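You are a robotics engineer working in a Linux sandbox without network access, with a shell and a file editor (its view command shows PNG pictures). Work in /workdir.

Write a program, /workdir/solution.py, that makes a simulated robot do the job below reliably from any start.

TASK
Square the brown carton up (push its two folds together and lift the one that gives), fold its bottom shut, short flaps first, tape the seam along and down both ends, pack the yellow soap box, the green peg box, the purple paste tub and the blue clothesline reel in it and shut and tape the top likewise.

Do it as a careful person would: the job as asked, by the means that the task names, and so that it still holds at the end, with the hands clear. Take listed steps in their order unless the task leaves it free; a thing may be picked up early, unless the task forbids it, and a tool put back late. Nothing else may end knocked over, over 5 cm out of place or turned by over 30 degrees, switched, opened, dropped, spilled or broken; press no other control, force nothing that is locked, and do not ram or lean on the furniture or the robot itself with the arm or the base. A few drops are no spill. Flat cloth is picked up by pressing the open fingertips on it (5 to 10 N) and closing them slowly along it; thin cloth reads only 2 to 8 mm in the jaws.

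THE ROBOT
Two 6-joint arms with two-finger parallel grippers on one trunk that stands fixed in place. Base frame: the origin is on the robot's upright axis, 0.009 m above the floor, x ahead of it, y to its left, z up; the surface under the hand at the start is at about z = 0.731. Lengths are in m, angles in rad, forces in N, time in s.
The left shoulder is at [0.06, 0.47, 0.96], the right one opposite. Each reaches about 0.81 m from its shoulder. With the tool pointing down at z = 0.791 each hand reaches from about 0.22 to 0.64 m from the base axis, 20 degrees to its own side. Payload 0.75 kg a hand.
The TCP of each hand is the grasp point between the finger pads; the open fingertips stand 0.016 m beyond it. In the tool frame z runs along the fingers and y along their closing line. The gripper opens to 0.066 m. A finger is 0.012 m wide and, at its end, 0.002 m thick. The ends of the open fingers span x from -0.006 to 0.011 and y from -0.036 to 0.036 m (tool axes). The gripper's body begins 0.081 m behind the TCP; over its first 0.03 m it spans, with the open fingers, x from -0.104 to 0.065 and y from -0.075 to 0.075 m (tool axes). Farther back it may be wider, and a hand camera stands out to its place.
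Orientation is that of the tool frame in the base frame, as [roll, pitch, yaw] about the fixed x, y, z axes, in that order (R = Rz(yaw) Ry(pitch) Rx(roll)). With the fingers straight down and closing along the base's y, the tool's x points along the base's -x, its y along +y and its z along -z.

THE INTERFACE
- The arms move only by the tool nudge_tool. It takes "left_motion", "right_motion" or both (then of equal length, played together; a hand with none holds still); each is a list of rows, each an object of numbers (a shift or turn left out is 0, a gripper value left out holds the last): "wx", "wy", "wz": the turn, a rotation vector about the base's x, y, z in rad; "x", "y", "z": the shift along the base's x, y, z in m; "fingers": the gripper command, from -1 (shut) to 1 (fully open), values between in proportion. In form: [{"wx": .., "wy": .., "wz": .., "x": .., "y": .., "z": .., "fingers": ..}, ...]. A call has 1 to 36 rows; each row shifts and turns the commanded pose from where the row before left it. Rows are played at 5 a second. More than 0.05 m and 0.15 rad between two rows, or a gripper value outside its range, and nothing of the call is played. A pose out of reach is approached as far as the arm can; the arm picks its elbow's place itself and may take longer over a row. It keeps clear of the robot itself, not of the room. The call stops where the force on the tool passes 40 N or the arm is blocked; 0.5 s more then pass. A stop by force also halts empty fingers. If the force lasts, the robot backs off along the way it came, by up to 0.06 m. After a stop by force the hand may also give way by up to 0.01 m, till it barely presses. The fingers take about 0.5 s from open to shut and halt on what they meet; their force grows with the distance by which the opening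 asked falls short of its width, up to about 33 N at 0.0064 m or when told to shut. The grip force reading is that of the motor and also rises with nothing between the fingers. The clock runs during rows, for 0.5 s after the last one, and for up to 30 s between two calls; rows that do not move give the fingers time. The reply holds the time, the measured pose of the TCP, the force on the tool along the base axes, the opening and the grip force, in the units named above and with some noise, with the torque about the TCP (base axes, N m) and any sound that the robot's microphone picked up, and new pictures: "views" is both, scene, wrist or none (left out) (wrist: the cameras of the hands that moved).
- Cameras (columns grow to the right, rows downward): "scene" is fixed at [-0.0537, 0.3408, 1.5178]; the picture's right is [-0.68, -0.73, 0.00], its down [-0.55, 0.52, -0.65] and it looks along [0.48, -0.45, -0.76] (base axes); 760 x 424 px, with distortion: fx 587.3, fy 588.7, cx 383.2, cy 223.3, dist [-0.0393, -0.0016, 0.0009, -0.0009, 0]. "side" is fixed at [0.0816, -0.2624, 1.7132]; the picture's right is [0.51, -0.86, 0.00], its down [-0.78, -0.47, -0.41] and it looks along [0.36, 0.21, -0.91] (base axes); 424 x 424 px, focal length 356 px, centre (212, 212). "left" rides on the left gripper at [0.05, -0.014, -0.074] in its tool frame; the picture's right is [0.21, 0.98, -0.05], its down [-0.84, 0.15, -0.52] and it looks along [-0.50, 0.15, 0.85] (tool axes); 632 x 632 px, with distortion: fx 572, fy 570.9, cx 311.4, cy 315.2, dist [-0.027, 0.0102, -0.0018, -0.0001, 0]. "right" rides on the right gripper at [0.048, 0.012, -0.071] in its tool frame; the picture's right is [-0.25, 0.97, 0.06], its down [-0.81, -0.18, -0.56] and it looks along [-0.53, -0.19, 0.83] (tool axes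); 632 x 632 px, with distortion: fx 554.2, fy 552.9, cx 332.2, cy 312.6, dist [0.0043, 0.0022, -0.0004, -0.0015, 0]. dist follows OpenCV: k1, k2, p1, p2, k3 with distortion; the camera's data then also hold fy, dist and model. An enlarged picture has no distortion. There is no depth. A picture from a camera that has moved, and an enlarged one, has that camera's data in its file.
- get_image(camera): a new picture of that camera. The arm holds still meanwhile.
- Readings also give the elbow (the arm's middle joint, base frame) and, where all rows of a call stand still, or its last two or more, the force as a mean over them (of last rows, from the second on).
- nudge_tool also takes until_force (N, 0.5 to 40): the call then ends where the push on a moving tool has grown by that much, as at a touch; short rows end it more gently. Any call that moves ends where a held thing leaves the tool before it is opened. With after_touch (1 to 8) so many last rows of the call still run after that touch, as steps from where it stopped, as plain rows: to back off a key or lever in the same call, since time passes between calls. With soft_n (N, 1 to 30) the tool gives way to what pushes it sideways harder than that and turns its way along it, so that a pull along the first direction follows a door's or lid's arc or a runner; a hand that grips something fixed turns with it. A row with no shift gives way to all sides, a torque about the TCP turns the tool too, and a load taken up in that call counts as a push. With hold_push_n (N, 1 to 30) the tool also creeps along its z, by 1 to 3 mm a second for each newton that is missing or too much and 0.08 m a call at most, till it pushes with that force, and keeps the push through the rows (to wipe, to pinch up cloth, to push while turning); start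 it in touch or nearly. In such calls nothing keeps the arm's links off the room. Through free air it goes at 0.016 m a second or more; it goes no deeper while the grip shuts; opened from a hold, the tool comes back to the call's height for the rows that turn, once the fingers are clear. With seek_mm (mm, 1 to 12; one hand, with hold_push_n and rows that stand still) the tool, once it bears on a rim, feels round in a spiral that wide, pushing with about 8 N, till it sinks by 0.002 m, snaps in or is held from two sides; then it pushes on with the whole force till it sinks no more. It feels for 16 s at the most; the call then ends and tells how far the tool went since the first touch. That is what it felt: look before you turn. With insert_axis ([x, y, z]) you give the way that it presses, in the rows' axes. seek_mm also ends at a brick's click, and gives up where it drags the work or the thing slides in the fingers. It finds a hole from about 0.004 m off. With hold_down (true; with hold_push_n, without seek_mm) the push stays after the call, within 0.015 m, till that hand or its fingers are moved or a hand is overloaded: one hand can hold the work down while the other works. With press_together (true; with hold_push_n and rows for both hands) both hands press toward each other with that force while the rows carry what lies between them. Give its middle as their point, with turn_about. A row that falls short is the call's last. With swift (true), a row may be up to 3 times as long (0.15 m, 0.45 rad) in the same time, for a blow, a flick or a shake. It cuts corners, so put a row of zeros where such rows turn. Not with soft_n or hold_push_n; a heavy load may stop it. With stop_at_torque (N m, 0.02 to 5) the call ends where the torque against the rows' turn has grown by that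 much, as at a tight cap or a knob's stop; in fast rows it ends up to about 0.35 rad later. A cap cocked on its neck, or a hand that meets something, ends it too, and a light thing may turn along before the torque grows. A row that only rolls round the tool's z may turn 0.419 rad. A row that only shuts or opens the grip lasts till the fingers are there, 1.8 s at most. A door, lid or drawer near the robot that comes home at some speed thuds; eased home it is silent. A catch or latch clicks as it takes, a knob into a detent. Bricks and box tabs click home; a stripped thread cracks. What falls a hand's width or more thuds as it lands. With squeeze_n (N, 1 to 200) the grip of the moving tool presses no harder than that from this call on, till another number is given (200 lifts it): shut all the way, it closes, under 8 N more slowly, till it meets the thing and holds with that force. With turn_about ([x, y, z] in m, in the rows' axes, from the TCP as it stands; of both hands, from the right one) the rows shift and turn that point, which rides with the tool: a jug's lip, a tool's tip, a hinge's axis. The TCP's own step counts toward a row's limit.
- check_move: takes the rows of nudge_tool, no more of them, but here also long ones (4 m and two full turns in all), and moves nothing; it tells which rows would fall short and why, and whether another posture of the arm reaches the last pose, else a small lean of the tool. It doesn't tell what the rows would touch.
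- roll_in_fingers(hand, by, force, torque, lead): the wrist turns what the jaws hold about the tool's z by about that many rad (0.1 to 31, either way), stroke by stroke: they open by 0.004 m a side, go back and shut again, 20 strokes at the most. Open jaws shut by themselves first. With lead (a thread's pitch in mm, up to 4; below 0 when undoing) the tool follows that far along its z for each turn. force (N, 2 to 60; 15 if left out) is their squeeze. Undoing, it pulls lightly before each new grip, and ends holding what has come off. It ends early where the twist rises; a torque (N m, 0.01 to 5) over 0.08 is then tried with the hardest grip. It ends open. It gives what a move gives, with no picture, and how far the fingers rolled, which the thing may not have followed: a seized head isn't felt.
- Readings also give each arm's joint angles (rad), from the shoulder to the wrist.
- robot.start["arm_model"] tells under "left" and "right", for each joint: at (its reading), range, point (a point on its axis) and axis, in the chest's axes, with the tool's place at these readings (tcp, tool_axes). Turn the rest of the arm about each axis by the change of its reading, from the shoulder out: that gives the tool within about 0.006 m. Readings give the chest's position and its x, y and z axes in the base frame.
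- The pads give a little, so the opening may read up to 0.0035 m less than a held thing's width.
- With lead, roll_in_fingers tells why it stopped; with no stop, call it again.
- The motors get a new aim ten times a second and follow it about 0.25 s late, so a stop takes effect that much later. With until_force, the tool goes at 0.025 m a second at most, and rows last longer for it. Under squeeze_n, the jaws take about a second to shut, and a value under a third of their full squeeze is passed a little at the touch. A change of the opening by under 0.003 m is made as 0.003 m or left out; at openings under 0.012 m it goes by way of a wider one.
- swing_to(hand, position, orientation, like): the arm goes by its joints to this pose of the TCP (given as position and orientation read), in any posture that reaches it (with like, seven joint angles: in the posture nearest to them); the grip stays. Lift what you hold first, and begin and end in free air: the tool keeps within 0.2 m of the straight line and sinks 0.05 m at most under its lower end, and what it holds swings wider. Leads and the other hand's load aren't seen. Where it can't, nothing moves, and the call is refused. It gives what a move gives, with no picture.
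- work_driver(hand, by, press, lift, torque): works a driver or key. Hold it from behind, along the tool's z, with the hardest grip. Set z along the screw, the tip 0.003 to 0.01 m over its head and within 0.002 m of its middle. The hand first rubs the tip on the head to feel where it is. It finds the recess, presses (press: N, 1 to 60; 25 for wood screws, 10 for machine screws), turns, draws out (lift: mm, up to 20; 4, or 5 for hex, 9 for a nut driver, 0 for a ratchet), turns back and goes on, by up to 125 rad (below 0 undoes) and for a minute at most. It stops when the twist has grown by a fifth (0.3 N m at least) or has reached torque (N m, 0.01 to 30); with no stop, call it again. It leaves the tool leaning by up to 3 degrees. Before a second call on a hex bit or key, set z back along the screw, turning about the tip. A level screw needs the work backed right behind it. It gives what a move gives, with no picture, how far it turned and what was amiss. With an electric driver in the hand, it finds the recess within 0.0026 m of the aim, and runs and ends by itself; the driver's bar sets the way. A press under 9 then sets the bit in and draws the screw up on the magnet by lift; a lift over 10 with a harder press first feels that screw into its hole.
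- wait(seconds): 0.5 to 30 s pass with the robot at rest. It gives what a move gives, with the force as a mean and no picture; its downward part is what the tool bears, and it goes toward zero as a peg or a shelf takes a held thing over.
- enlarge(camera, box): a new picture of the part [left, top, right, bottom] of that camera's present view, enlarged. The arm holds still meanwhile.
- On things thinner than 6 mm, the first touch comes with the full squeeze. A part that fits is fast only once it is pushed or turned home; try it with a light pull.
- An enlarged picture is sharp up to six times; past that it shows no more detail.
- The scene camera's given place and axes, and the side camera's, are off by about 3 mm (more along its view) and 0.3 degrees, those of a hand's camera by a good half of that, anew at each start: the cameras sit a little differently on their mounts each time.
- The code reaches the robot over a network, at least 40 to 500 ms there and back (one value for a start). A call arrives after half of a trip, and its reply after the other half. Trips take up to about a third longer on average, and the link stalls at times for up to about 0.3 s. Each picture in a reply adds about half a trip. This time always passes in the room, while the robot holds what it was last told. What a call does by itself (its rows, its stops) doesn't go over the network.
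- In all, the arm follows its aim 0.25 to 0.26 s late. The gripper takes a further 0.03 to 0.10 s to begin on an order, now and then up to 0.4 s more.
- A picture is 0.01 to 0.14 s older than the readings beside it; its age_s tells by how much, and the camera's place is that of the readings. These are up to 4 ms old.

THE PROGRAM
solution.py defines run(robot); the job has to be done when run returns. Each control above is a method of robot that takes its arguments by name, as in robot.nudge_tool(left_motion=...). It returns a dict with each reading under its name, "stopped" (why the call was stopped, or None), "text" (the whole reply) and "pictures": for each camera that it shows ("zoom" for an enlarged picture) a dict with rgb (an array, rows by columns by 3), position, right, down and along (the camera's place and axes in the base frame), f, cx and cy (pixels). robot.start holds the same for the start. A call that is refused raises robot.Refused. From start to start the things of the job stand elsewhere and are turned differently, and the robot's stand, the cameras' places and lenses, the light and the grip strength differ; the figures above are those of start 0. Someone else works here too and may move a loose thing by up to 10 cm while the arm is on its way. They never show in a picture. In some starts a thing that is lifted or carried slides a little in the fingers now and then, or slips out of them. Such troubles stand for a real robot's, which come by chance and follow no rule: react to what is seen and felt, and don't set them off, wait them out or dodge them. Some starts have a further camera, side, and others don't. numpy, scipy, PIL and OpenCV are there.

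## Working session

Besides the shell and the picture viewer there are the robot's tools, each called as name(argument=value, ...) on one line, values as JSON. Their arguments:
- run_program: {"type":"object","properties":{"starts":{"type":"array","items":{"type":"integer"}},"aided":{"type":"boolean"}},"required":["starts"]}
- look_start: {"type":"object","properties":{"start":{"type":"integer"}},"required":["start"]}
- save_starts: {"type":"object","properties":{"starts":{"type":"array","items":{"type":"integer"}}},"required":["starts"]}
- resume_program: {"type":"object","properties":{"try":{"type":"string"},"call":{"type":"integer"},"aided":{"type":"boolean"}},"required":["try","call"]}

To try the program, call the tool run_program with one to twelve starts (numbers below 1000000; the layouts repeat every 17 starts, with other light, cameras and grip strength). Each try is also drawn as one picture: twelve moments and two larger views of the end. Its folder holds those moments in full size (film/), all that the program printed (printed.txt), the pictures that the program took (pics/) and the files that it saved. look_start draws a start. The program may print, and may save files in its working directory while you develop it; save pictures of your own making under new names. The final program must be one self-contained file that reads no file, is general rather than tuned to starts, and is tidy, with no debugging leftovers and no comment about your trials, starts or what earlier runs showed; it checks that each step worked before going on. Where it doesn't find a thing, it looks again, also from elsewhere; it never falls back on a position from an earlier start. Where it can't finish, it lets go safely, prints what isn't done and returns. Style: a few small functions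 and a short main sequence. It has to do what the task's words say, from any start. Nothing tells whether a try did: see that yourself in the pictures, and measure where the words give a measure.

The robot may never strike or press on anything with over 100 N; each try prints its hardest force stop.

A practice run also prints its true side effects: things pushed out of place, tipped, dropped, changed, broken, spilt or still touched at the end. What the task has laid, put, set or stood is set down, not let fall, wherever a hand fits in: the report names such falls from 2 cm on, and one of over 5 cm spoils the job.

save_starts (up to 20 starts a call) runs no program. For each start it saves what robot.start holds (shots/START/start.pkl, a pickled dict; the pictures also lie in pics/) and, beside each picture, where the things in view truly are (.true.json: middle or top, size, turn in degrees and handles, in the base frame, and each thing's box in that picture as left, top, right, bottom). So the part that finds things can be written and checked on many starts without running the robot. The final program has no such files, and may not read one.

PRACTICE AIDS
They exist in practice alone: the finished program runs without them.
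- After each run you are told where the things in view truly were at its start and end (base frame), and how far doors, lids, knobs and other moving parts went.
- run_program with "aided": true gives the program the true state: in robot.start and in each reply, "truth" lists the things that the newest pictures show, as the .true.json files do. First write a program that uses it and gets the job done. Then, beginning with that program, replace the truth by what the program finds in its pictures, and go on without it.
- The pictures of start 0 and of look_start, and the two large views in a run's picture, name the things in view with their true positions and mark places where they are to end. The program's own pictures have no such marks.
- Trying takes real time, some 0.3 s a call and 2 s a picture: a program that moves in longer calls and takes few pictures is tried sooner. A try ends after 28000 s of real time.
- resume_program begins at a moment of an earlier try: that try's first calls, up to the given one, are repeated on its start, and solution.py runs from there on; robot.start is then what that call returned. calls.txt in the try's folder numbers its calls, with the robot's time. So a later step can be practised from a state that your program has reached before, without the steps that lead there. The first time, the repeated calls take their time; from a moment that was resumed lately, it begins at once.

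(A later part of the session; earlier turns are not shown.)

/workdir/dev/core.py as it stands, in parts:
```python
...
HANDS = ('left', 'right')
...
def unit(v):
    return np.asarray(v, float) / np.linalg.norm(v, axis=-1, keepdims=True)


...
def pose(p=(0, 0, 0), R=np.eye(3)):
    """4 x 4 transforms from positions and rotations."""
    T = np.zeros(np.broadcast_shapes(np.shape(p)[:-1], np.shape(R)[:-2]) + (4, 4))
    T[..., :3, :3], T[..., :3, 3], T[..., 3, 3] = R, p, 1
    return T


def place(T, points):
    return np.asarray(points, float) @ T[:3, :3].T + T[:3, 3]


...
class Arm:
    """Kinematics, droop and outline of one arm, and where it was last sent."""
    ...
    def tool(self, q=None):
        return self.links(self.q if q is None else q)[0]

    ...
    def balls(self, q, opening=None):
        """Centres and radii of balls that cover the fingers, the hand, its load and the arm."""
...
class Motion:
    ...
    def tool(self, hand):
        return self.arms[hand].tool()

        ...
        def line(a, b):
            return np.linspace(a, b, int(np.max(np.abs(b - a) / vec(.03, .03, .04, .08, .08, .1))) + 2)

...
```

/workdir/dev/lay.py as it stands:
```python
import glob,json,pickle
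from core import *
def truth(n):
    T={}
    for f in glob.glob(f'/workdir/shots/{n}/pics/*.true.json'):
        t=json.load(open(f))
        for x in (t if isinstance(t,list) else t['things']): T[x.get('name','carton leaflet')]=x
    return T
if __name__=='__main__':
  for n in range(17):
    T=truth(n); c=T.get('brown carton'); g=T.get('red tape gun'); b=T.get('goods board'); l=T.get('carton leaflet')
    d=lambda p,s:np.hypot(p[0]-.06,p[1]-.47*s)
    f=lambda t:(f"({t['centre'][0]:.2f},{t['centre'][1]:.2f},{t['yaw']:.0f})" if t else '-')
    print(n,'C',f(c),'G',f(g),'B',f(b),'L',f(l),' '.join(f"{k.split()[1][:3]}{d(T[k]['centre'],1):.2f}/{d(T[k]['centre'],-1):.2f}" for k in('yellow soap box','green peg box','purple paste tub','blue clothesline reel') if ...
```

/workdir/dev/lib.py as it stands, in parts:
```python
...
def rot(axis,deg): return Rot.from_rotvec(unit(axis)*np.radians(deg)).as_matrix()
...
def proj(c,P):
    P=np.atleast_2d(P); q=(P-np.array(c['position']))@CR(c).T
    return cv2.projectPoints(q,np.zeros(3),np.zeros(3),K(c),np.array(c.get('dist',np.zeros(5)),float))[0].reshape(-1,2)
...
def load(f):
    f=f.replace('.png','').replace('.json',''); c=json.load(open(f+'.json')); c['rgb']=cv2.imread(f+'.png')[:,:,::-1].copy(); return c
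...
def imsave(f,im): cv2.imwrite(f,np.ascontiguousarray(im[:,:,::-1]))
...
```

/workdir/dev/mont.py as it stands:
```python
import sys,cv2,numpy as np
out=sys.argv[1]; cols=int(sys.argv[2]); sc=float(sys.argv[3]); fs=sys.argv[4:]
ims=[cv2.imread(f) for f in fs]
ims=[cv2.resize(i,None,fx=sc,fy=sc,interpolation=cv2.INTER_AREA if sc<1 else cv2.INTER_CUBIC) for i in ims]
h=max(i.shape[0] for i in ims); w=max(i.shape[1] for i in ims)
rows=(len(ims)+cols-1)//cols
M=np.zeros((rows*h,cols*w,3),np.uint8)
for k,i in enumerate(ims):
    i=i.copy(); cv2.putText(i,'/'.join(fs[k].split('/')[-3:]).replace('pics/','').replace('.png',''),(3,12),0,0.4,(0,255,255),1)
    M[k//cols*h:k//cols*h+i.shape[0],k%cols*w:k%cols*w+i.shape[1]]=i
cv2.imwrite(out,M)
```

View /workdir/runs/072_start5/film.png

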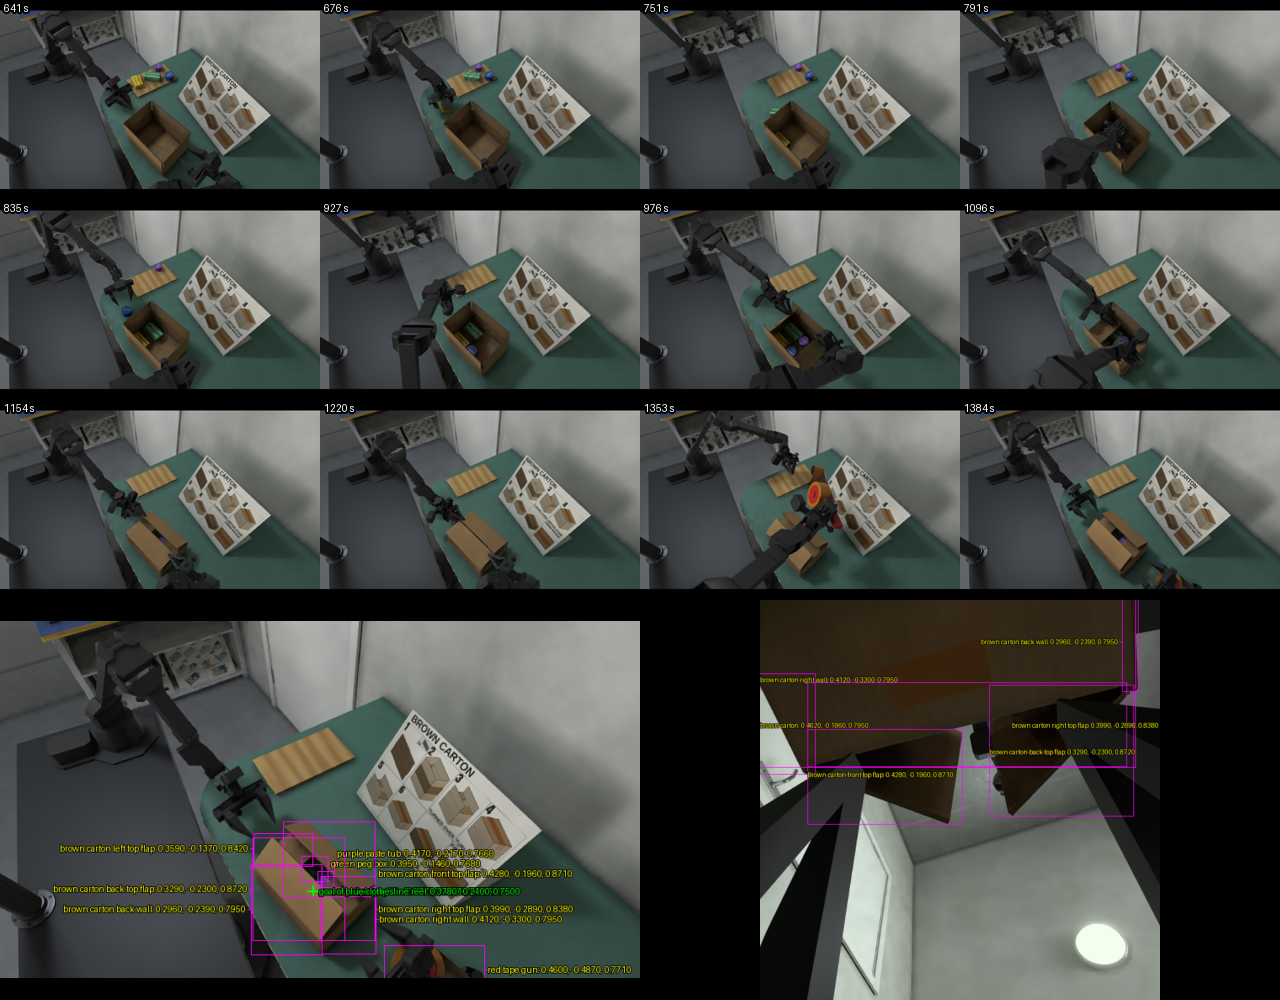

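```bash
cd /workdir && ls runs/0{55,56,57,58,59,63,64,65,66,67,68,69}*/pics/*right.png 2>/dev/null | tr '\n' ' '; cd dev; python3 - <<'E'
import pickle,numpy as np
np.set_printoptions(precision=2,suppress=True)
for n in list(range(20))+[22,23,40,57]:
    s=pickle.load(open(f'/workdir/shots/{n}/start.pkl','rb')); P=s['pictures']; c=P['scene']; d=P.get('side')
    print(n,np.array(c['position']),np.array(c['along']),c['rgb'].shape[:2],round(c['f']),'| side',np.array(d['position']) if d else None, d and round(d['f']),'|',P['left']['rgb'].shape[:2],round(P['left']['f']),round(P['right']['f']))
print([k for k in c if k!='rgb'])
E
```

```text
runs/055_start5/pics/210_right.png runs/055_start5/pics/213_right.png runs/056_start5/pics/210_right.png runs/056_start5/pics/213_right.png runs/066_start5/pics/292_right.png runs/068_start5/pics/300_right.png runs/069_start5/pics/292_right.png 0 [-0.05  0.34  1.52] [ 0.48 -0.45 -0.76] (424, 760) 587 | side [ 0.08 -0.26  1.71] 356 | (632, 632) 572 554
1 [ 0.34 -0.63  1.52] [ 0.16  0.66 -0.73] (424, 760) 405 | side [ 0.15 -0.24  2.05] 579 | (632, 632) 482 586
2 [ 0.27 -0.73  1.56] [ 0.19  0.66 -0.73] (424, 760) 427 | side [ 0.7  -0.14  1.76] 396 | (632, 632) 572 553
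3 [ 0.14 -0.71  1.44] [ 0.33  0.68 -0.66] (424, 760) 411 | side [ 0.2  -0.14  1.76] 375 | (632, 632) 524 563
4 [-0.13  0.21  1.51] [ 0.58 -0.3  -0.76] (424, 760) 502 | side [ 0.26 -0.36  1.69] 438 | (632, 632) 570 530
5 [ 0.24 -0.54  1.61] [ 0.27  0.52 -0.81] (424, 760) 426 | side [0.62 0.09 1.75] 367 | (632, 632) 534 481
6 [ 0.71 -0.39  1.6 ] [-0.23  0.46 -0.86] (424, 760) 410 | side [ 0.02 -0.24  2.01] 545 | (632, 632) 562 524
7 [ 0.17 -0.77  1.47] [ 0.33  0.69 -0.65] (424, 760) 434 | side [ 0.24 -0.03  1.77] 416 | (632, 632) 616 520
8 [0.04 0.49 1.53] [ 0.36 -0.53 -0.77] (424, 760) 542 | side [ 0.08 -0.06  2.08] 573 | (632, 632) 576 520
9 [0.39 0.93 1.53] [-0.09 -0.82 -0.57] (424, 760) 553 | side [ 0.   -0.2   1.73] 362 | (632, 632) 494 573
10 [ 0.19 -0.69  1.52] [ 0.19  0.64 -0.74] (424, 760) 442 | side [ 0.04 -0.12  1.71] 432 | (632, 632) 594 481
11 [ 0.11 -0.82  1.5 ] [ 0.37  0.58 -0.73] (424, 760) 554 | side [ 0.47 -0.13  2.13] 550 | (632, 632) 500 550
12 [-0.18  0.65  1.63] [ 0.51 -0.55 -0.67] (424, 760) 593 | side [0.49 0.06 1.97] 484 | (632, 632) 521 487
13 [0.61 0.59 1.31] [-0.33 -0.72 -0.6 ] (424, 760) 564 | side [ 0.15 -0.12  1.73] 449 | (632, 632) 561 552
14 [0.14 0.58 1.42] [ 0.29 -0.7  -0.65] (424, 760) 568 | side [0.05 0.21 2.04] 582 | (632, 632) 523 592
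15 [ 0.14 -0.73  1.51] [ 0.26  0.66 -0.71] (424, 760) 470 | side [-0.09 -0.03  2.04] 582 | (632, 632) 526 499
16 [0.21 0.56 1.45] [ 0.13 -0.68 -0.72] (424, 760) 494 | side [0.11 0.18 2.07] 582 | (632, 632) 577 594
17 [-0.03  0.64  1.78] [ 0.36 -0.4  -0.84] (424, 760) 501 | side [0.07 0.07 1.95] 562 | (632, 632) 575 572
18 [ 0.28 -0.62  1.51] [ 0.24  0.65 -0.72] (424, 760) 416 | side [0.23 0.1  1.71] 439 | (632, 632) 546 601
19 [0.5  0.63 1.41] [-0.17 -0.74 -0.65] (424, 760) 555 | side [ 0.   -0.76  1.41] 361 | (632, 632) 498 548
22 [ 0.14 -0.62  1.5 ] [ 0.46  0.56 -0.69] (424, 760) 443 | side [ 0.01 -0.32  2.03] 582 | (632, 632) 563 542
23 [ 0.26 -0.64  1.42] [ 0.3   0.7  -0.65] (424, 760) 435 | side [-0.04 -0.06  2.01] 581 | (632, 632) 498 489
40 [0.69 0.43 1.61] [-0.28 -0.39 -0.87] (424, 760) 521 | side [0.04 0.6  1.89] 582 | (632, 632) 551 521
57 [ 0.23 -0.61  1.44] [ 0.29  0.68 -0.67] (424, 760) 450 | side [0.06 0.2  2.04] 582 | (632, 632) 545 494
['position', 'right', 'down', 'along', 'f', 'cx', 'cy', 'fy', 'dist', 'model', 'age_s']
```

```bash
cd /workdir && python3 dev/mont.py pics/a.png 4 .6 runs/055_start5/pics/210_right.png runs/056_start5/pics/213_right.png $(ls runs/049*/pics/*right.png | head -1) $(ls runs/053*/pics/*right.png | tail -1); ls runs/05[5-9]*/pics/*left.png runs/06*/pics/*{left,zoom}*.png 2>/dev/null | tr '\n' ' '
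```

```text
runs/055_start5/pics/227_left.png runs/056_start5/pics/227_left.png runs/058_start5/pics/269_left.png runs/060_start5/pics/293_zoom.png runs/061_start5/pics/131_left.png runs/061_start5/pics/142_left.png runs/063_start5/pics/291_zoom.png runs/063_start5/pics/292_zoom.png runs/064_start5/pics/295_left.png runs/066_start5/pics/289_left.png runs/068_start5/pics/297_left.png runs/069_start5/pics/289_left.png 
```

View /workdir/pics/a.png

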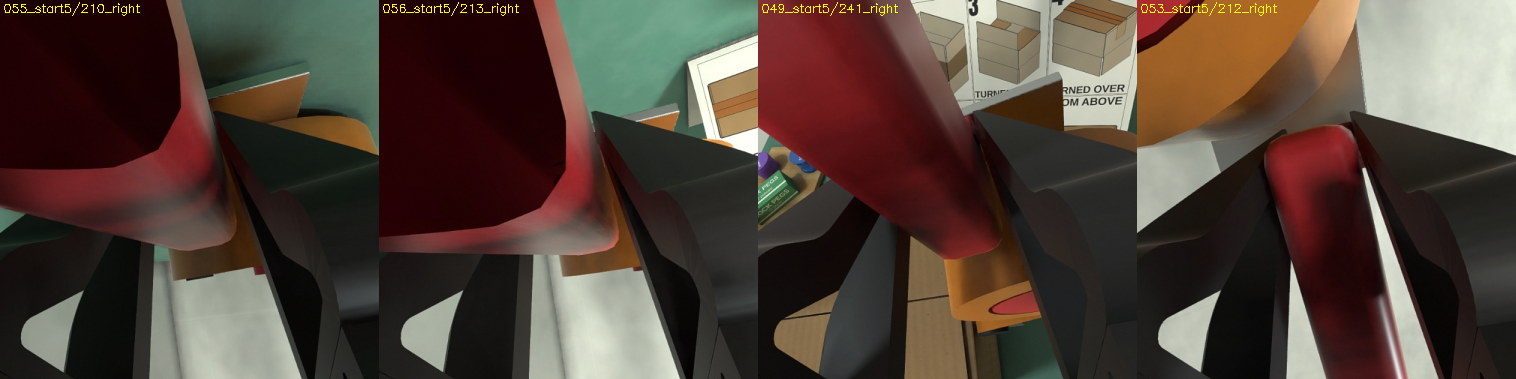

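```bash
cd /workdir && python3 dev/mont.py pics/a.png 4 .6 runs/055_start5/pics/227_left.png runs/056_start5/pics/227_left.png runs/058_start5/pics/269_left.png runs/064_start5/pics/295_left.png; cd dev;  python3 - <<'E'
from steps import *
for run,rng in (('072',(567,570,574,580,596,605)),('069',range(190,232))):
  for n in rng:
    d=pickle.load(open(f'/workdir/runs/{run}_start5/st/{n}.pkl','rb')); a=Arm('right'); a.__dict__.update(d['arms']['right']); r=d['reply']; t=d['T']['red tape gun']
    if t['n']!=n: continue
    T=np.linalg.inv(a.tool(np.delete(r['right_joint angles'],2)*a.signs+a.offset)); h=place(T,t['handles'][0]); c=place(T,t['centre']); u=unit((c-h)*(1,0,1))
    print(run,n,round(r['t']),(h*1e3).round(),(c*1e3).round(),'alpha',round(np.degrees(np.arcsin(u[2]))),'along',round(-h@u*1e3),'depth',round(np.cross(h,u)[1]*1e3,1))
E
```

```text
072 567 1283 [ 13.  -3. -32.] [-51.  24.  32.] alpha 45 along 32 depth 13.7
072 570 1286 [ 13.  -2. -33.] [-51.  26.  32.] alpha 46 along 33 depth 13.7
072 574 1290 [ 12.  -2. -34.] [-51.  22.  34.] alpha 47 along 33 depth 14.3
072 580 1296 [ 14.  -1. -33.] [-50.  27.  30.] alpha 45 along 33 depth 13.7
072 596 1324 [ 16.  -1. -31.] [-50.  26.  32.] alpha 44 along 33 depth 11.8
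072 605 1335 [ 18.  -5. -32.] [-49.  29.  26.] alpha 41 along 34 depth 12.5
069 190 501 [ 21.   2. -30.] [-56.  19.  23.] alpha 35 along 34 depth 12.8
069 191 503 [ 19.  -1. -31.] [-54.  24.  25.] alpha 37 along 34 depth 12.9
069 192 504 [ 20.  -1. -30.] [-54.  24.  25.] alpha 37 along 33 depth 12.2
069 193 504 [ 20.  -1. -30.] [-54.  24.  25.] alpha 37 along 33 depth 12.2
069 194 506 [ 19.  -1. -30.] [-53.  24.  25.] alpha 37 along 34 depth 12.2
069 195 507 [ 19.  -2. -30.] [-54.  25.  24.] alpha 37 along 34 depth 12.8
069 196 507 [ 19.  -2. -31.] [-54.  25.  24.] alpha 37 along 34 depth 13.4
069 197 509 [ 17.  -0. -30.] [-54.  22.  28.] alpha 39 along 32 depth 12.5
069 198 510 [ 18.   0. -31.] [-55.  21.  27.] alpha 39 along 33 depth 13.0
069 199 511 [ 18.   0. -31.] [-54.  21.  27.] alpha 39 along 33 depth 12.7
069 200 511 [ 18.   0. -31.] [-54.  21.  27.] alpha 39 along 33 depth 12.7
069 201 512 [ 17.  -0. -31.] [-55.  21.  27.] alpha 39 along 33 depth 13.5
069 202 514 [ 18.   0. -32.] [-54.  21.  27.] alpha 39 along 34 depth 13.3
069 203 514 [ 18.   0. -32.] [-54.  21.  27.] alpha 39 along 34 depth 13.3
069 204 515 [ 17.  -0. -30.] [-55.  21.  27.] alpha 39 along 32 depth 13.0
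069 205 517 [ 19.  -0. -32.] [-54.  22.  26.] alpha 39 along 34 depth 13.0
069 206 517 [ 19.  -0. -32.] [-54.  22.  26.] alpha 39 along 34 depth 13.0
069 207 519 [ 19.  -0. -31.] [-54.  21.  26.] alpha 38 along 34 depth 12.5
069 208 522 [ 19.  -0. -31.] [-54.  20.  27.] alpha 38 along 34 depth 12.4
069 209 523 [ 19.   0. -31.] [-53.  21.  27.] alpha 39 along 34 depth 12.1
069 210 525 [ 18.   0. -31.] [-54.  21.  27.] alpha 39 along 33 depth 12.7
069 211 527 [ 20.   1. -31.] [-54.  21.  28.] alpha 39 along 34 depth 11.8
069 212 527 [ 20.   1. -31.] [-54.  21.  28.] alpha 39 along 34 depth 11.8
069 213 527 [ 20.   1. -31.] [-54.  21.  28.] alpha 39 along 34 depth 11.8
069 214 530 [ 19.   1. -31.] [-54.  21.  28.] alpha 39 along 34 depth 12.2
069 215 532 [ 19.   1. -31.] [-54.  21.  28.] alpha 39 along 34 depth 12.2
069 216 534 [ 19.   1. -31.] [-54.  21.  28.] alpha 39 along 34 depth 12.2
069 217 538 [ 19.   1. -31.] [-54.  21.  28.] alpha 39 along 34 depth 12.2
069 218 539 [ 18.   0. -30.] [-54.  21.  28.] alpha 38 along 33 depth 12.0
069 219 541 [ 18.   0. -30.] [-55.  21.  27.] alpha 38 along 33 depth 12.3
069 220 543 [ 19.   1. -30.] [-54.  21.  27.] alpha 38 along 34 depth 11.9
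069 221 546 [ 19.   0. -29.] [-54.  21.  27.] alpha 38 along 33 depth 11.4
069 222 546 [ 19.   0. -29.] [-54.  21.  27.] alpha 38 along 33 depth 11.4
069 223 548 [ 19.  -0. -31.] [-54.  20.  27.] alpha 38 along 34 depth 12.2
069 224 550 [ 19.   0. -29.] [-54.  21.  27.] alpha 38 along 33 depth 11.6
069 225 550 [ 19.   1. -29.] [-54.  21.  27.] alpha 38 along 33 depth 11.4
069 226 552 [ 19.  -1. -30.] [-57.  16.  25.] alpha 36 along 33 depth 13.0
069 227 553 [ 19.  -1. -30.] [-56.  17.  25.] alpha 36 along 33 depth 12.9
069 228 553 [ 19.  -1. -30.] [-56.  17.  25.] alpha 36 along 33 depth 12.9
069 229 555 [ 20.  -1. -29.] [-58.  15.  24.] alpha 34 along 33 depth 12.8
069 230 556 [ 20.  -1. -29.] [-57.  15.  23.] alpha 34 along 33 depth 13.1
069 231 556 [ 20.  -1. -29.] [-57.  15.  23.] alpha 34 along 33 depth 13.1
```

View /workdir/pics/a.png

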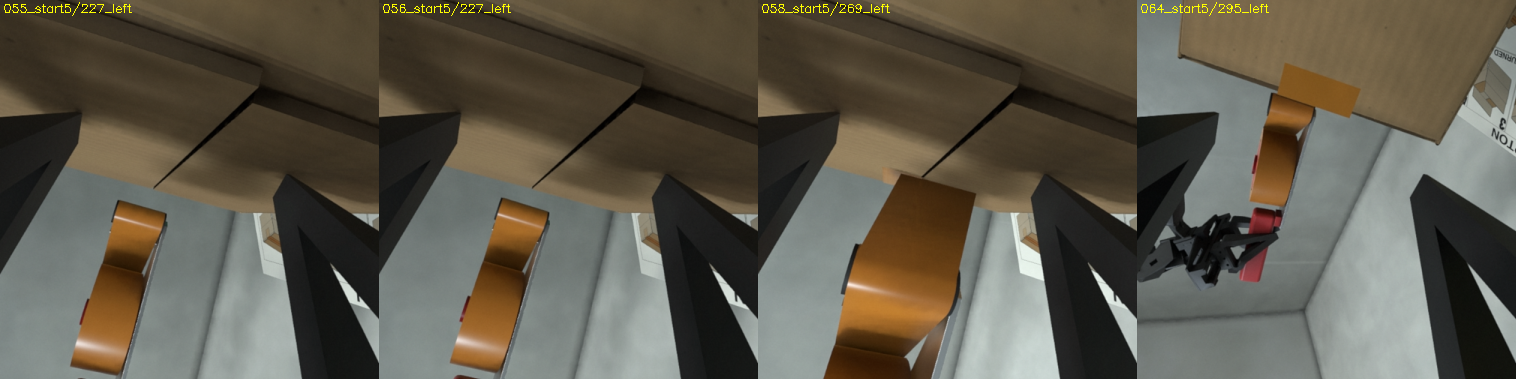

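```bash
cd /workdir/dev;  python3 - <<'E'
from steps import *
for run,rng in (('072',range(557,568)),('069',range(186,192))):
  for n in rng:
    d=pickle.load(open(f'/workdir/runs/{run}_start5/st/{n}.pkl','rb')); a=Arm('right'); a.__dict__.update(d['arms']['right']); r=d['reply']
    G=a.tool()@np.linalg.inv(pose((.036,0,-.010),rot(Y,-35.5)@aim(0,90)))
    print(run,n,round(r['t']),a.q.round(2),'gun x',G[:3,0].round(2),'z',G[:3,2].round(2),r['right_grip_width'],r['right_finger_force'],r['right_torque'])
E
sed -n '/^5[56][0-9]/p' ../runs/072_start5/calls.txt | cut -c1-100 | sed -n 8,17p
```

```text
072 557 1264 [-0.57  0.48  2.18  1.85  0.25 -2.23] gun x [ 0.99 -0.12 -0.03] z [ 0.03 -0.    1.  ] 0.0325 0.0 [-0.06, 0.1, -0.03]
072 558 1266 [-0.57  0.48  2.18  1.85  0.25 -2.23] gun x [ 0.99 -0.12 -0.03] z [ 0.03 -0.    1.  ] 0.0216 27.4 [0.05, 0.08, 0.09]
072 559 1269 [-0.57  0.07  2.09  0.54  0.49 -0.86] gun x [ 0.99 -0.12 -0.03] z [ 0.03 -0.    1.  ] 0.0216 28.2 [-0.09, 0.28, 0.03]
072 560 1273 [-0.58 -0.16  2.01 -0.08  0.17 -1.82] gun x [ 0.77  0.41 -0.49] z [-0.37  0.91  0.18] 0.0216 28.2 [-0.05, 0.28, -0.05]
072 561 1275 [-0.58 -0.16  2.01 -0.08  0.17 -1.82] gun x [ 0.77  0.41 -0.49] z [-0.37  0.91  0.18] 0.0216 27.9 [0.13, 0.23, -0.09]
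072 562 1276 [-0.55 -0.28  1.98 -0.4   0.02 -2.3 ] gun x [ 0.58  0.05 -0.82] z [-0.62  0.68 -0.4 ] 0.0216 27.7 [0.01, -0.01, 0.04]
072 563 1278 [ 0.4  -0.42  2.19 -0.6   0.51 -2.54] gun x [ 0.02 -0.12 -0.99] z [-0.99 -0.13  0.  ] 0.0216 27.7 [0.16, -0.07, 0.01]
072 564 1280 [ 0.4  -0.34  2.36 -0.97  0.34 -2.14] gun x [ 0.02 -0.12 -0.99] z [-0.99 -0.13  0.  ] 0.0216 28.4 [0.08, 0.04, -0.1]
072 565 1282 [ 0.55 -0.31  2.34 -1.1   0.46 -1.93] gun x [ 0.02 -0.12 -0.99] z [-0.99 -0.13 -0.  ] 0.0227 28.1 [-0.82, -0.44, 0.07]
072 566 1283 [ 0.55 -0.31  2.34 -1.1   0.46 -1.93] gun x [ 0.02 -0.12 -0.99] z [-0.99 -0.13  0.  ] 0.0227 27.8 [-0.82, -0.36, 0.08]
072 567 1283 [ 0.55 -0.31  2.34 -1.1   0.46 -1.93] gun x [ 0.02 -0.12 -0.99] z [-0.99 -0.13  0.  ] 0.0227 27.8 [-0.82, -0.36, 0.08]
069 186 486 [-0.02  0.36  2.51  0.28 -0.32 -0.13] gun x [ 0.98 -0.17 -0.03] z [ 0.03 -0.    1.  ] 0.0333 0.0 [-0.01, 0.08, 0.02]
069 187 488 [-0.02  0.36  2.51  0.28 -0.32 -0.13] gun x [ 0.98 -0.17 -0.03] z [ 0.03 -0.    1.  ] 0.0216 27.8 [0.05, 0.14, 0.03]
069 188 494 [-0.02 -0.19  2.4   2.89 -0.35 -2.77] gun x [ 0.98 -0.17 -0.03] z [ 0.03 -0.    1.  ] 0.0216 28.2 [-0.01, 0.22, 0.04]
069 189 500 [ 0.41 -0.37  1.88  2.82 -0.71  0.18] gun x [ 0.05 -0.17 -0.98] z [-0.96 -0.28 -0.  ] 0.0216 28.3 [0.1, -0.11, 0.02]
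069 190 501 [ 0.41 -0.36  2.1   2.69 -0.5   0.34] gun x [ 0.05 -0.17 -0.98] z [-0.96 -0.28 -0.  ] 0.0216 27.5 [0.09, 0.1, -0.04]
069 191 503 [ 0.56 -0.34  2.09  2.51 -0.57  0.58] gun x [ 0.05 -0.17 -0.98] z [-0.96 -0.28 -0.  ] 0.0224 28.0 [-0.48, -0.27, 0.19]
557 1264.4 s nudge_tool
558 1265.9 s nudge_tool
559 1269.2 s nudge_tool
560 1273.4 s nudge_tool
561 1274.7 s swing_to
562 1275.9 s swing_to
563 1278.5 s nudge_tool
564 1280.0 s nudge_tool
565 1281.7 s nudge_tool
566 1282.7 s nudge_tool
```

```bash
cd /workdir
cd dev; sed -n '/^def proj/,$p' lib.py | head -50; python3 - <<'E'
import json,glob
from lay import *
T=truth(5)
for k in ('brown carton','brown carton left wall','brown carton back wall','brown carton right wall','brown carton front top flap','brown carton front bottom flap','brown carton back top flap','brown carton left top flap','brown carton right bottom flap'):
    if k in T: print({a:b for a,b in T[k].items() if a not in('box','shut','open','kind')})
E
python3 -c "import matplotlib; print(matplotlib.__version__)"
```

```text
def proj(c,P):
    P=np.atleast_2d(P); q=(P-np.array(c['position']))@CR(c).T
    return cv2.projectPoints(q,np.zeros(3),np.zeros(3),K(c),np.array(c.get('dist',np.zeros(5)),float))[0].reshape(-1,2)
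def rays(c,uv):
    n=cv2.undistortPoints(np.array(uv,float).reshape(-1,1,2),K(c),np.array(c.get('dist',np.zeros(5)),float)).reshape(-1,2)
    return np.c_[n,np.ones(len(n))]@CR(c)
def onz(c,uv,z):
    d=rays(c,uv); p=np.array(c['position']); return p+d*((z-p[2])/d[:,2:3])
import json
def load(f):
    f=f.replace('.png','').replace('.json',''); c=json.load(open(f+'.json')); c['rgb']=cv2.imread(f+'.png')[:,:,::-1].copy(); return c
def ortho(c,x0,x1,y0,y1,z,res=.001):
    xs=np.arange(x1,x0,-res); ys=np.arange(y1,y0,-res); P=np.stack(np.broadcast_arrays(xs[:,None],ys[None],z),-1)
    uv=proj(c,P.reshape(-1,3)).reshape(len(xs),len(ys),2).astype(np.float32)
    return cv2.remap(c['rgb'],uv[...,0],uv[...,1],cv2.INTER_LINEAR)
def imsave(f,im): cv2.imwrite(f,np.ascontiguousarray(im[:,:,::-1]))
LIM=np.array([[-3.054,3.054],[-1.815,1.2217],[.035,3.106],[-3.054,3.054],[-1.8326,2.199],[-3.054,3.054]])
SG={'left':A(-1,1,1,-1,1,-1),'right':np.ones(6)}
def Rz(a): c,s=np.cos(a),np.sin(a); return np.array([[c,-s,0],[s,c,0],[0,0,1.]])
def Ry(a): c,s=np.cos(a),np.sin(a); return np.array([[c,0,s],[0,1.,0],[-s,0,c]])
def fk(h,q):
    q=np.array(q,float); q=(np.delete(q,2) if len(q)==7 else q)*SG[h]
    e=SH[h]+Rz(q[0])@Ry(q[1]+.1966)@Z*.3058; F=Rz(q[0])@Ry(q[1]+q[2]); w=e+F@Z*.3; R=F@Rz(q[3])@Ry(q[4])@Rz(q[5])
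    return w+R@Z*.1998,R,e,w
def ik(h,p,R,flip=False):
    d=p-R[:,2]*.1998-SH[h]; r=np.linalg.norm(d)
    if r>.6057: return None
    q1=np.arctan2(d[1],d[0]); th=np.arccos(d[2]/r)
    a=np.arccos((.3058**2+r*r-.09)/(2*.3058*r)); b=np.arccos((.09+r*r-.3058**2)/(.6*r))
    q2=th-a-.1966; q3=th+b-q2
    M=(Rz(q1)@Ry(q2+q3)).T@R; s=-1 if flip else 1
    return A(q1,q2,q3,np.arctan2(s*M[1,2],s*M[0,2]),s*np.arccos(np.clip(M[2,2],-1,1)),np.arctan2(s*M[2,1],-s*M[2,0]))*SG[h]
def like(q): return np.insert(q,2,0)
def jpath(h,q0,q1,step=.12):
    q0=np.delete(q0,2) if len(q0)==7 else q0
    n=int(np.ceil(np.abs(q1-q0).max()/step)); return [fk(h,q0+(q1-q0)*(i+1)/n)[:2] for i in range(n)]
ROLLER=A(.2345,-.0335,0)
def gunR(az,el):
    t=rot(Z,az)@X; return framex(np.cross(Z,t),-t*np.cos(np.radians(el))-Z*np.sin(np.radians(el)))
def zoomat(b,cam,p,w=220):
    c=b.mem[cam]; H,W=c['shape']; h=w*H/W; u=proj(c,p)[0]; x=np.clip(u[0]-w/2,0,W-w); y=np.clip(u[1]-h/2,0,H-h); r=b.zoom(cam,[x,y,x+w,y+h]); b.carton(); return r
def cams(b):
    for k in('scene','side'):
        c=b.r.start['pictures'][k]; b.mem[k]={a:v for a,v in c.items() if a!='rgb'}; b.mem[k]['shape']=c['rgb'].shape[:2]

def ikn(h,p,R,q0):
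    c=[ik(h,p,R,f) for f in (0,1)]
    if c[0] is None: return q0
    c=[q0+(q-q0+np.pi)%(2*np.pi)-np.pi for q in c]
    return min(c,key=lambda q:np.abs(q-q0).sum())
{'name': 'brown carton', 'centre': [0.429, -0.085, 0.744], 'size': [0.24, 0.101, 0.004], 'yaw': -92.0, 'tilt': 0, 'foot_top_z': [0.742, 0.746]}
{'name': 'brown carton left wall', 'centre': [0.431, -0.05, 0.751], 'moves': 'turns', 'axis': [-1.0, 0.04, 0.0], 'pivot': [0.428, -0.135, 0.752], 'now': 2.0, 'shut_open': [90.0, 0.0]}
{'name': 'brown carton back wall', 'centre': [0.423, -0.255, 0.754], 'moves': 'turns', 'axis': [-1.0, 0.04, 0.0], 'pivot': [0.419, -0.375, 0.752], 'now': 178.0, 'shut_open': [90.0, 0.0]}
{'name': 'brown carton front top flap', 'centre': [0.523, -0.089, 0.744], 'handles': [[0.558, -0.09, 0.744]], 'moves': 'turns', 'axis': [-0.04, -1.0, 0.0], 'pivot': [0.48, -0.087, 0.744], 'now': 0.0, 'shut_open': [90.0, 0.0]}
{'name': 'brown carton front bottom flap', 'centre': [0.336, -0.082, 0.744], 'handles': [[0.302, -0.042, 0.744]], 'moves': 'turns', 'axis': [0.04, 1.0, 0.0], 'pivot': [0.379, -0.084, 0.744], 'now': 0.0, 'shut_open': [90.0, 0.0]}
{'name': 'brown carton back top flap', 'centre': [0.517, -0.259, 0.754], 'handles': [[0.552, -0.26, 0.754]], 'moves': 'turns', 'axis': [0.04, 1.0, 0.0], 'pivot': [0.474, -0.257, 0.754], 'now': 0.0, 'shut_open': [90.0, 0.0]}
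{'name': 'brown carton left top flap', 'centre': [0.52, -0.054, 0.751], 'handles': [[0.555, -0.055, 0.751]], 'moves': 'turns', 'axis': [0.04, 1.0, -0.03], 'pivot': [0.477, -0.052, 0.751], 'now': 0.0, 'shut_open': [90.0, 0.0]}
{'name': 'brown carton right bottom flap', 'centre': [0.332, -0.287, 0.747], 'handles': [[0.298, -0.258, 0.746]], 'moves': 'turns', 'axis': [0.04, 1.0, -0.03], 'pivot': [0.375, -0.289, 0.747], 'now': -0.0, 'shut_open': [90.0, 0.0]}Traceback (most recent call last):
  File "<string>", line 1, in <module>
    import matplotlib; print(matplotlib.__version__)
    ^^^^^^^^^^^^^^^^^
ModuleNotFoundError: No module named 'matplotlib'
```

```bash
cd /workdir/dev && cat > col.py <<'E'
from lay import *
from lib import proj,imsave
STARTS=list(range(34))+[40,41,57]
def hidden(s,c,P):
    o=np.array(c['position']); d=unit(P-o); out=np.zeros(len(P),bool)
    for h in HANDS:
        a=Arm(h); C,r=a.balls(np.delete(s[h+'_joint angles'],2)*a.signs); C=C[0]-o; k=np.linalg.norm(C,axis=1)>r+.02; C,r=C[k],r[k]
        t=d@C.T; out|=((t>0)&((C**2).sum(1)-t**2<(r+.012)**2)).any(1)
    return out
def samples():
  D={}; rg=np.random.default_rng(0)
  for n in STARTS:
    s=pickle.load(open(f'/workdir/shots/{n}/start.pkl','rb')); T=truth(n)
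    for cam,c in s['pictures'].items():
        def add(k,P):
            P=P[~hidden(s,c,P)&((P-c['position'])@np.array(c['along'])>.05)]
            if not len(P): return
            u=proj(c,P).round().astype(int); H,W=c['rgb'].shape[:2]; u=u[(u>=0).all(1)&(u[:,0]<W)&(u[:,1]<H)]
            if len(u)>5: D.setdefault(k,[]).append((n,cam,cv2.blur(c['rgb'],(2,2))[u[:,1],u[:,0]]))
        U=rg.uniform(-1,1,(60,3))
        for k,t in T.items():
            if k in('yellow soap box','green peg box','purple paste tub','blue clothesline reel'): add(k[0],place(pose(t['centre'],rot(Z,t['yaw'])),(U*(.33,.33,0)+.5*Z)*t['size']))
        t=T['brown carton']; C=pose(t['centre'],rot(Z,t['yaw']+90))
        add('c',place(C,U*(.12,.19,0)+(0,-.085,.01))); add('t',place(C,U*(.006,.19,0)+(.155,-.085,0)))
        if 'goods board' in T: t=T['goods board']; add('w',place(pose(t['centre'],rot(Z,t['yaw'])),(np.sign(U)*(0,.46,0)+U*(.45,0,0)+.5*Z)*sorted(t['size'])[::-1]))
  return D
if __name__=='__main__':
    D=samples(); im=np.full((800,800,3),255,np.uint8); col=dict(y=(220,200,0),g=(0,255,0),p=(200,0,200),b=(0,0,255),c=(120,60,0),t=(0,110,90),w=(255,130,130))
    for v in np.arange(-2,2.1,.5):
        p=int(400+v*200); cv2.line(im,(p,0),(p,800),(200,)*3); cv2.line(im,(0,p),(800,p),(200,)*3); cv2.putText(im,str(v),(p,12),0,.4,(0,0,0)); cv2.putText(im,str(-v),(0,p),0,.4,(0,0,0))
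    for k in 'wtcygpb':
        for n,cam,px in D[k]:
            L=np.log(px+4.)
            for a,b in zip(L[:,0]-L[:,1],L[:,2]-L[:,1]): cv2.circle(im,(int(400+a*200),int(400-b*200)),1,col[k],-1)
        A=np.vstack([d[2] for d in D[k]]); hsv=cv2.cvtColor(A[None].astype(np.float32)/255,cv2.COLOR_RGB2HSV)[0]; print(k,np.percentile(hsv,[1,10,50,90,99],axis=0).T.round(2).tolist())
    imsave('/workdir/pics/a.png',im)
E
python3 col.py
```

```text
w [[22.23, 30.61, 51.26, 259.38, 309.86], [0.09, 0.22, 0.46, 0.73, 0.86], [0.13, 0.22, 0.4, 0.65, 0.86]]
t [[26.86, 87.69, 136.36, 162.22, 175.2], [0.11, 0.18, 0.26, 0.34, 0.5], [0.16, 0.22, 0.31, 0.38, 0.52]]
c [[21.55, 26.25, 33.16, 39.31, 44.87], [0.28, 0.36, 0.44, 0.51, 0.57], [0.18, 0.3, 0.39, 0.48, 0.6]]
y [[28.64, 39.24, 45.94, 52.48, 225.2], [0.08, 0.61, 0.73, 0.83, 0.94], [0.18, 0.42, 0.63, 0.81, 0.98]]
g [[39.83, 107.14, 133.33, 146.04, 156.92], [0.06, 0.13, 0.35, 0.54, 0.61], [0.23, 0.35, 0.47, 0.68, 0.88]]
p [[28.5, 256.85, 269.03, 280.38, 316.04], [0.13, 0.25, 0.45, 0.53, 0.58], [0.24, 0.34, 0.47, 0.66, 0.8]]
b [[33.41, 213.53, 220.8, 226.43, 246.21], [0.11, 0.28, 0.6, 0.69, 0.75], [0.24, 0.36, 0.49, 0.66, 0.82]]
```

View /workdir/pics/a.png

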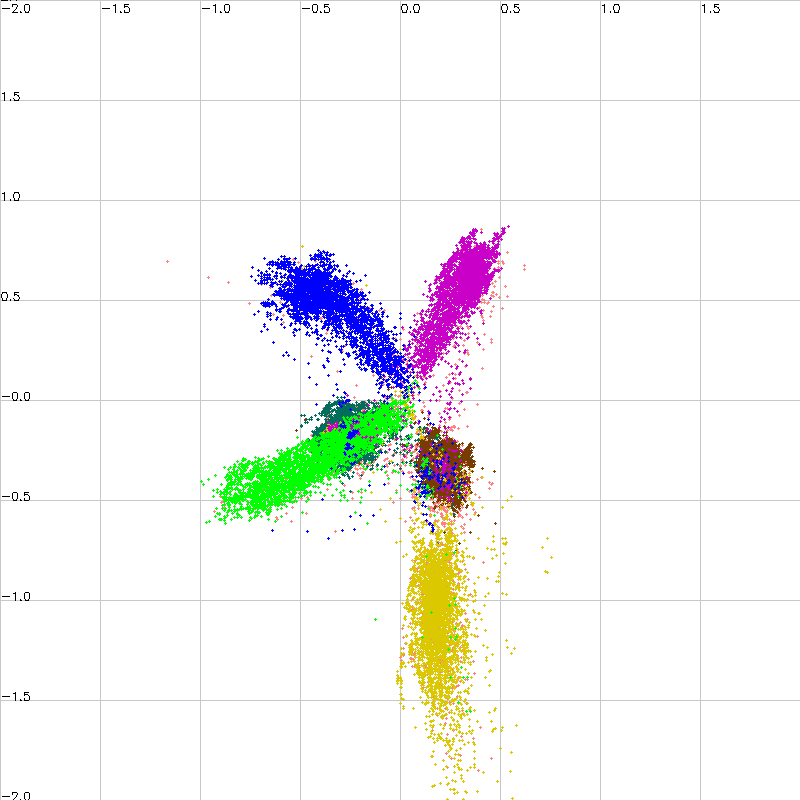

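```bash
cd /workdir/dev && cat > seg.py <<'E'
from col import *
import sys
from lib import load
COLOURS=dict(grey=(0,0),table=(-.25,-.15),brown=(.22,-.36),orange=(.5,-.8),red=(1.,.05),yellow=(.17,-1.),green=(-.65,-.38),blue=(-.4,.5),purple=(.33,.55))
SHOW=np.array([(90,90,90),(0,90,70),(170,120,60),(255,120,0),(255,0,0),(255,255,0),(0,255,0),(0,0,255),(200,0,255)],np.uint8)
def chroma(rgb):
    L=np.log(cv2.GaussianBlur(rgb.astype(np.float32),(0,0),1)+4); return L[...,::2]-L[...,1:2]
def label(rgb):
    return np.linalg.norm(chroma(rgb)[:,:,None]-np.float32(list(COLOURS.values())),axis=-1).argmin(-1)
if __name__=='__main__':
    tiles=[]
    for n in STARTS[:36]:
        c=pickle.load(open(f'/workdir/shots/{n}/start.pkl','rb'))['pictures'][sys.argv[1]]; H,W=c['rgb'].shape[:2]
        t=cv2.resize(SHOW[label(c['rgb'])],(300,300*H//W),interpolation=cv2.INTER_AREA); cv2.putText(t,str(n),(2,14),0,.5,(255,255,255)); tiles.append(t)
    imsave('/workdir/pics/a.png',np.vstack([np.hstack(tiles[i:i+6]) for i in range(0,36,6)]))
E
python3 seg.py scene
```

```text
(no output)
```

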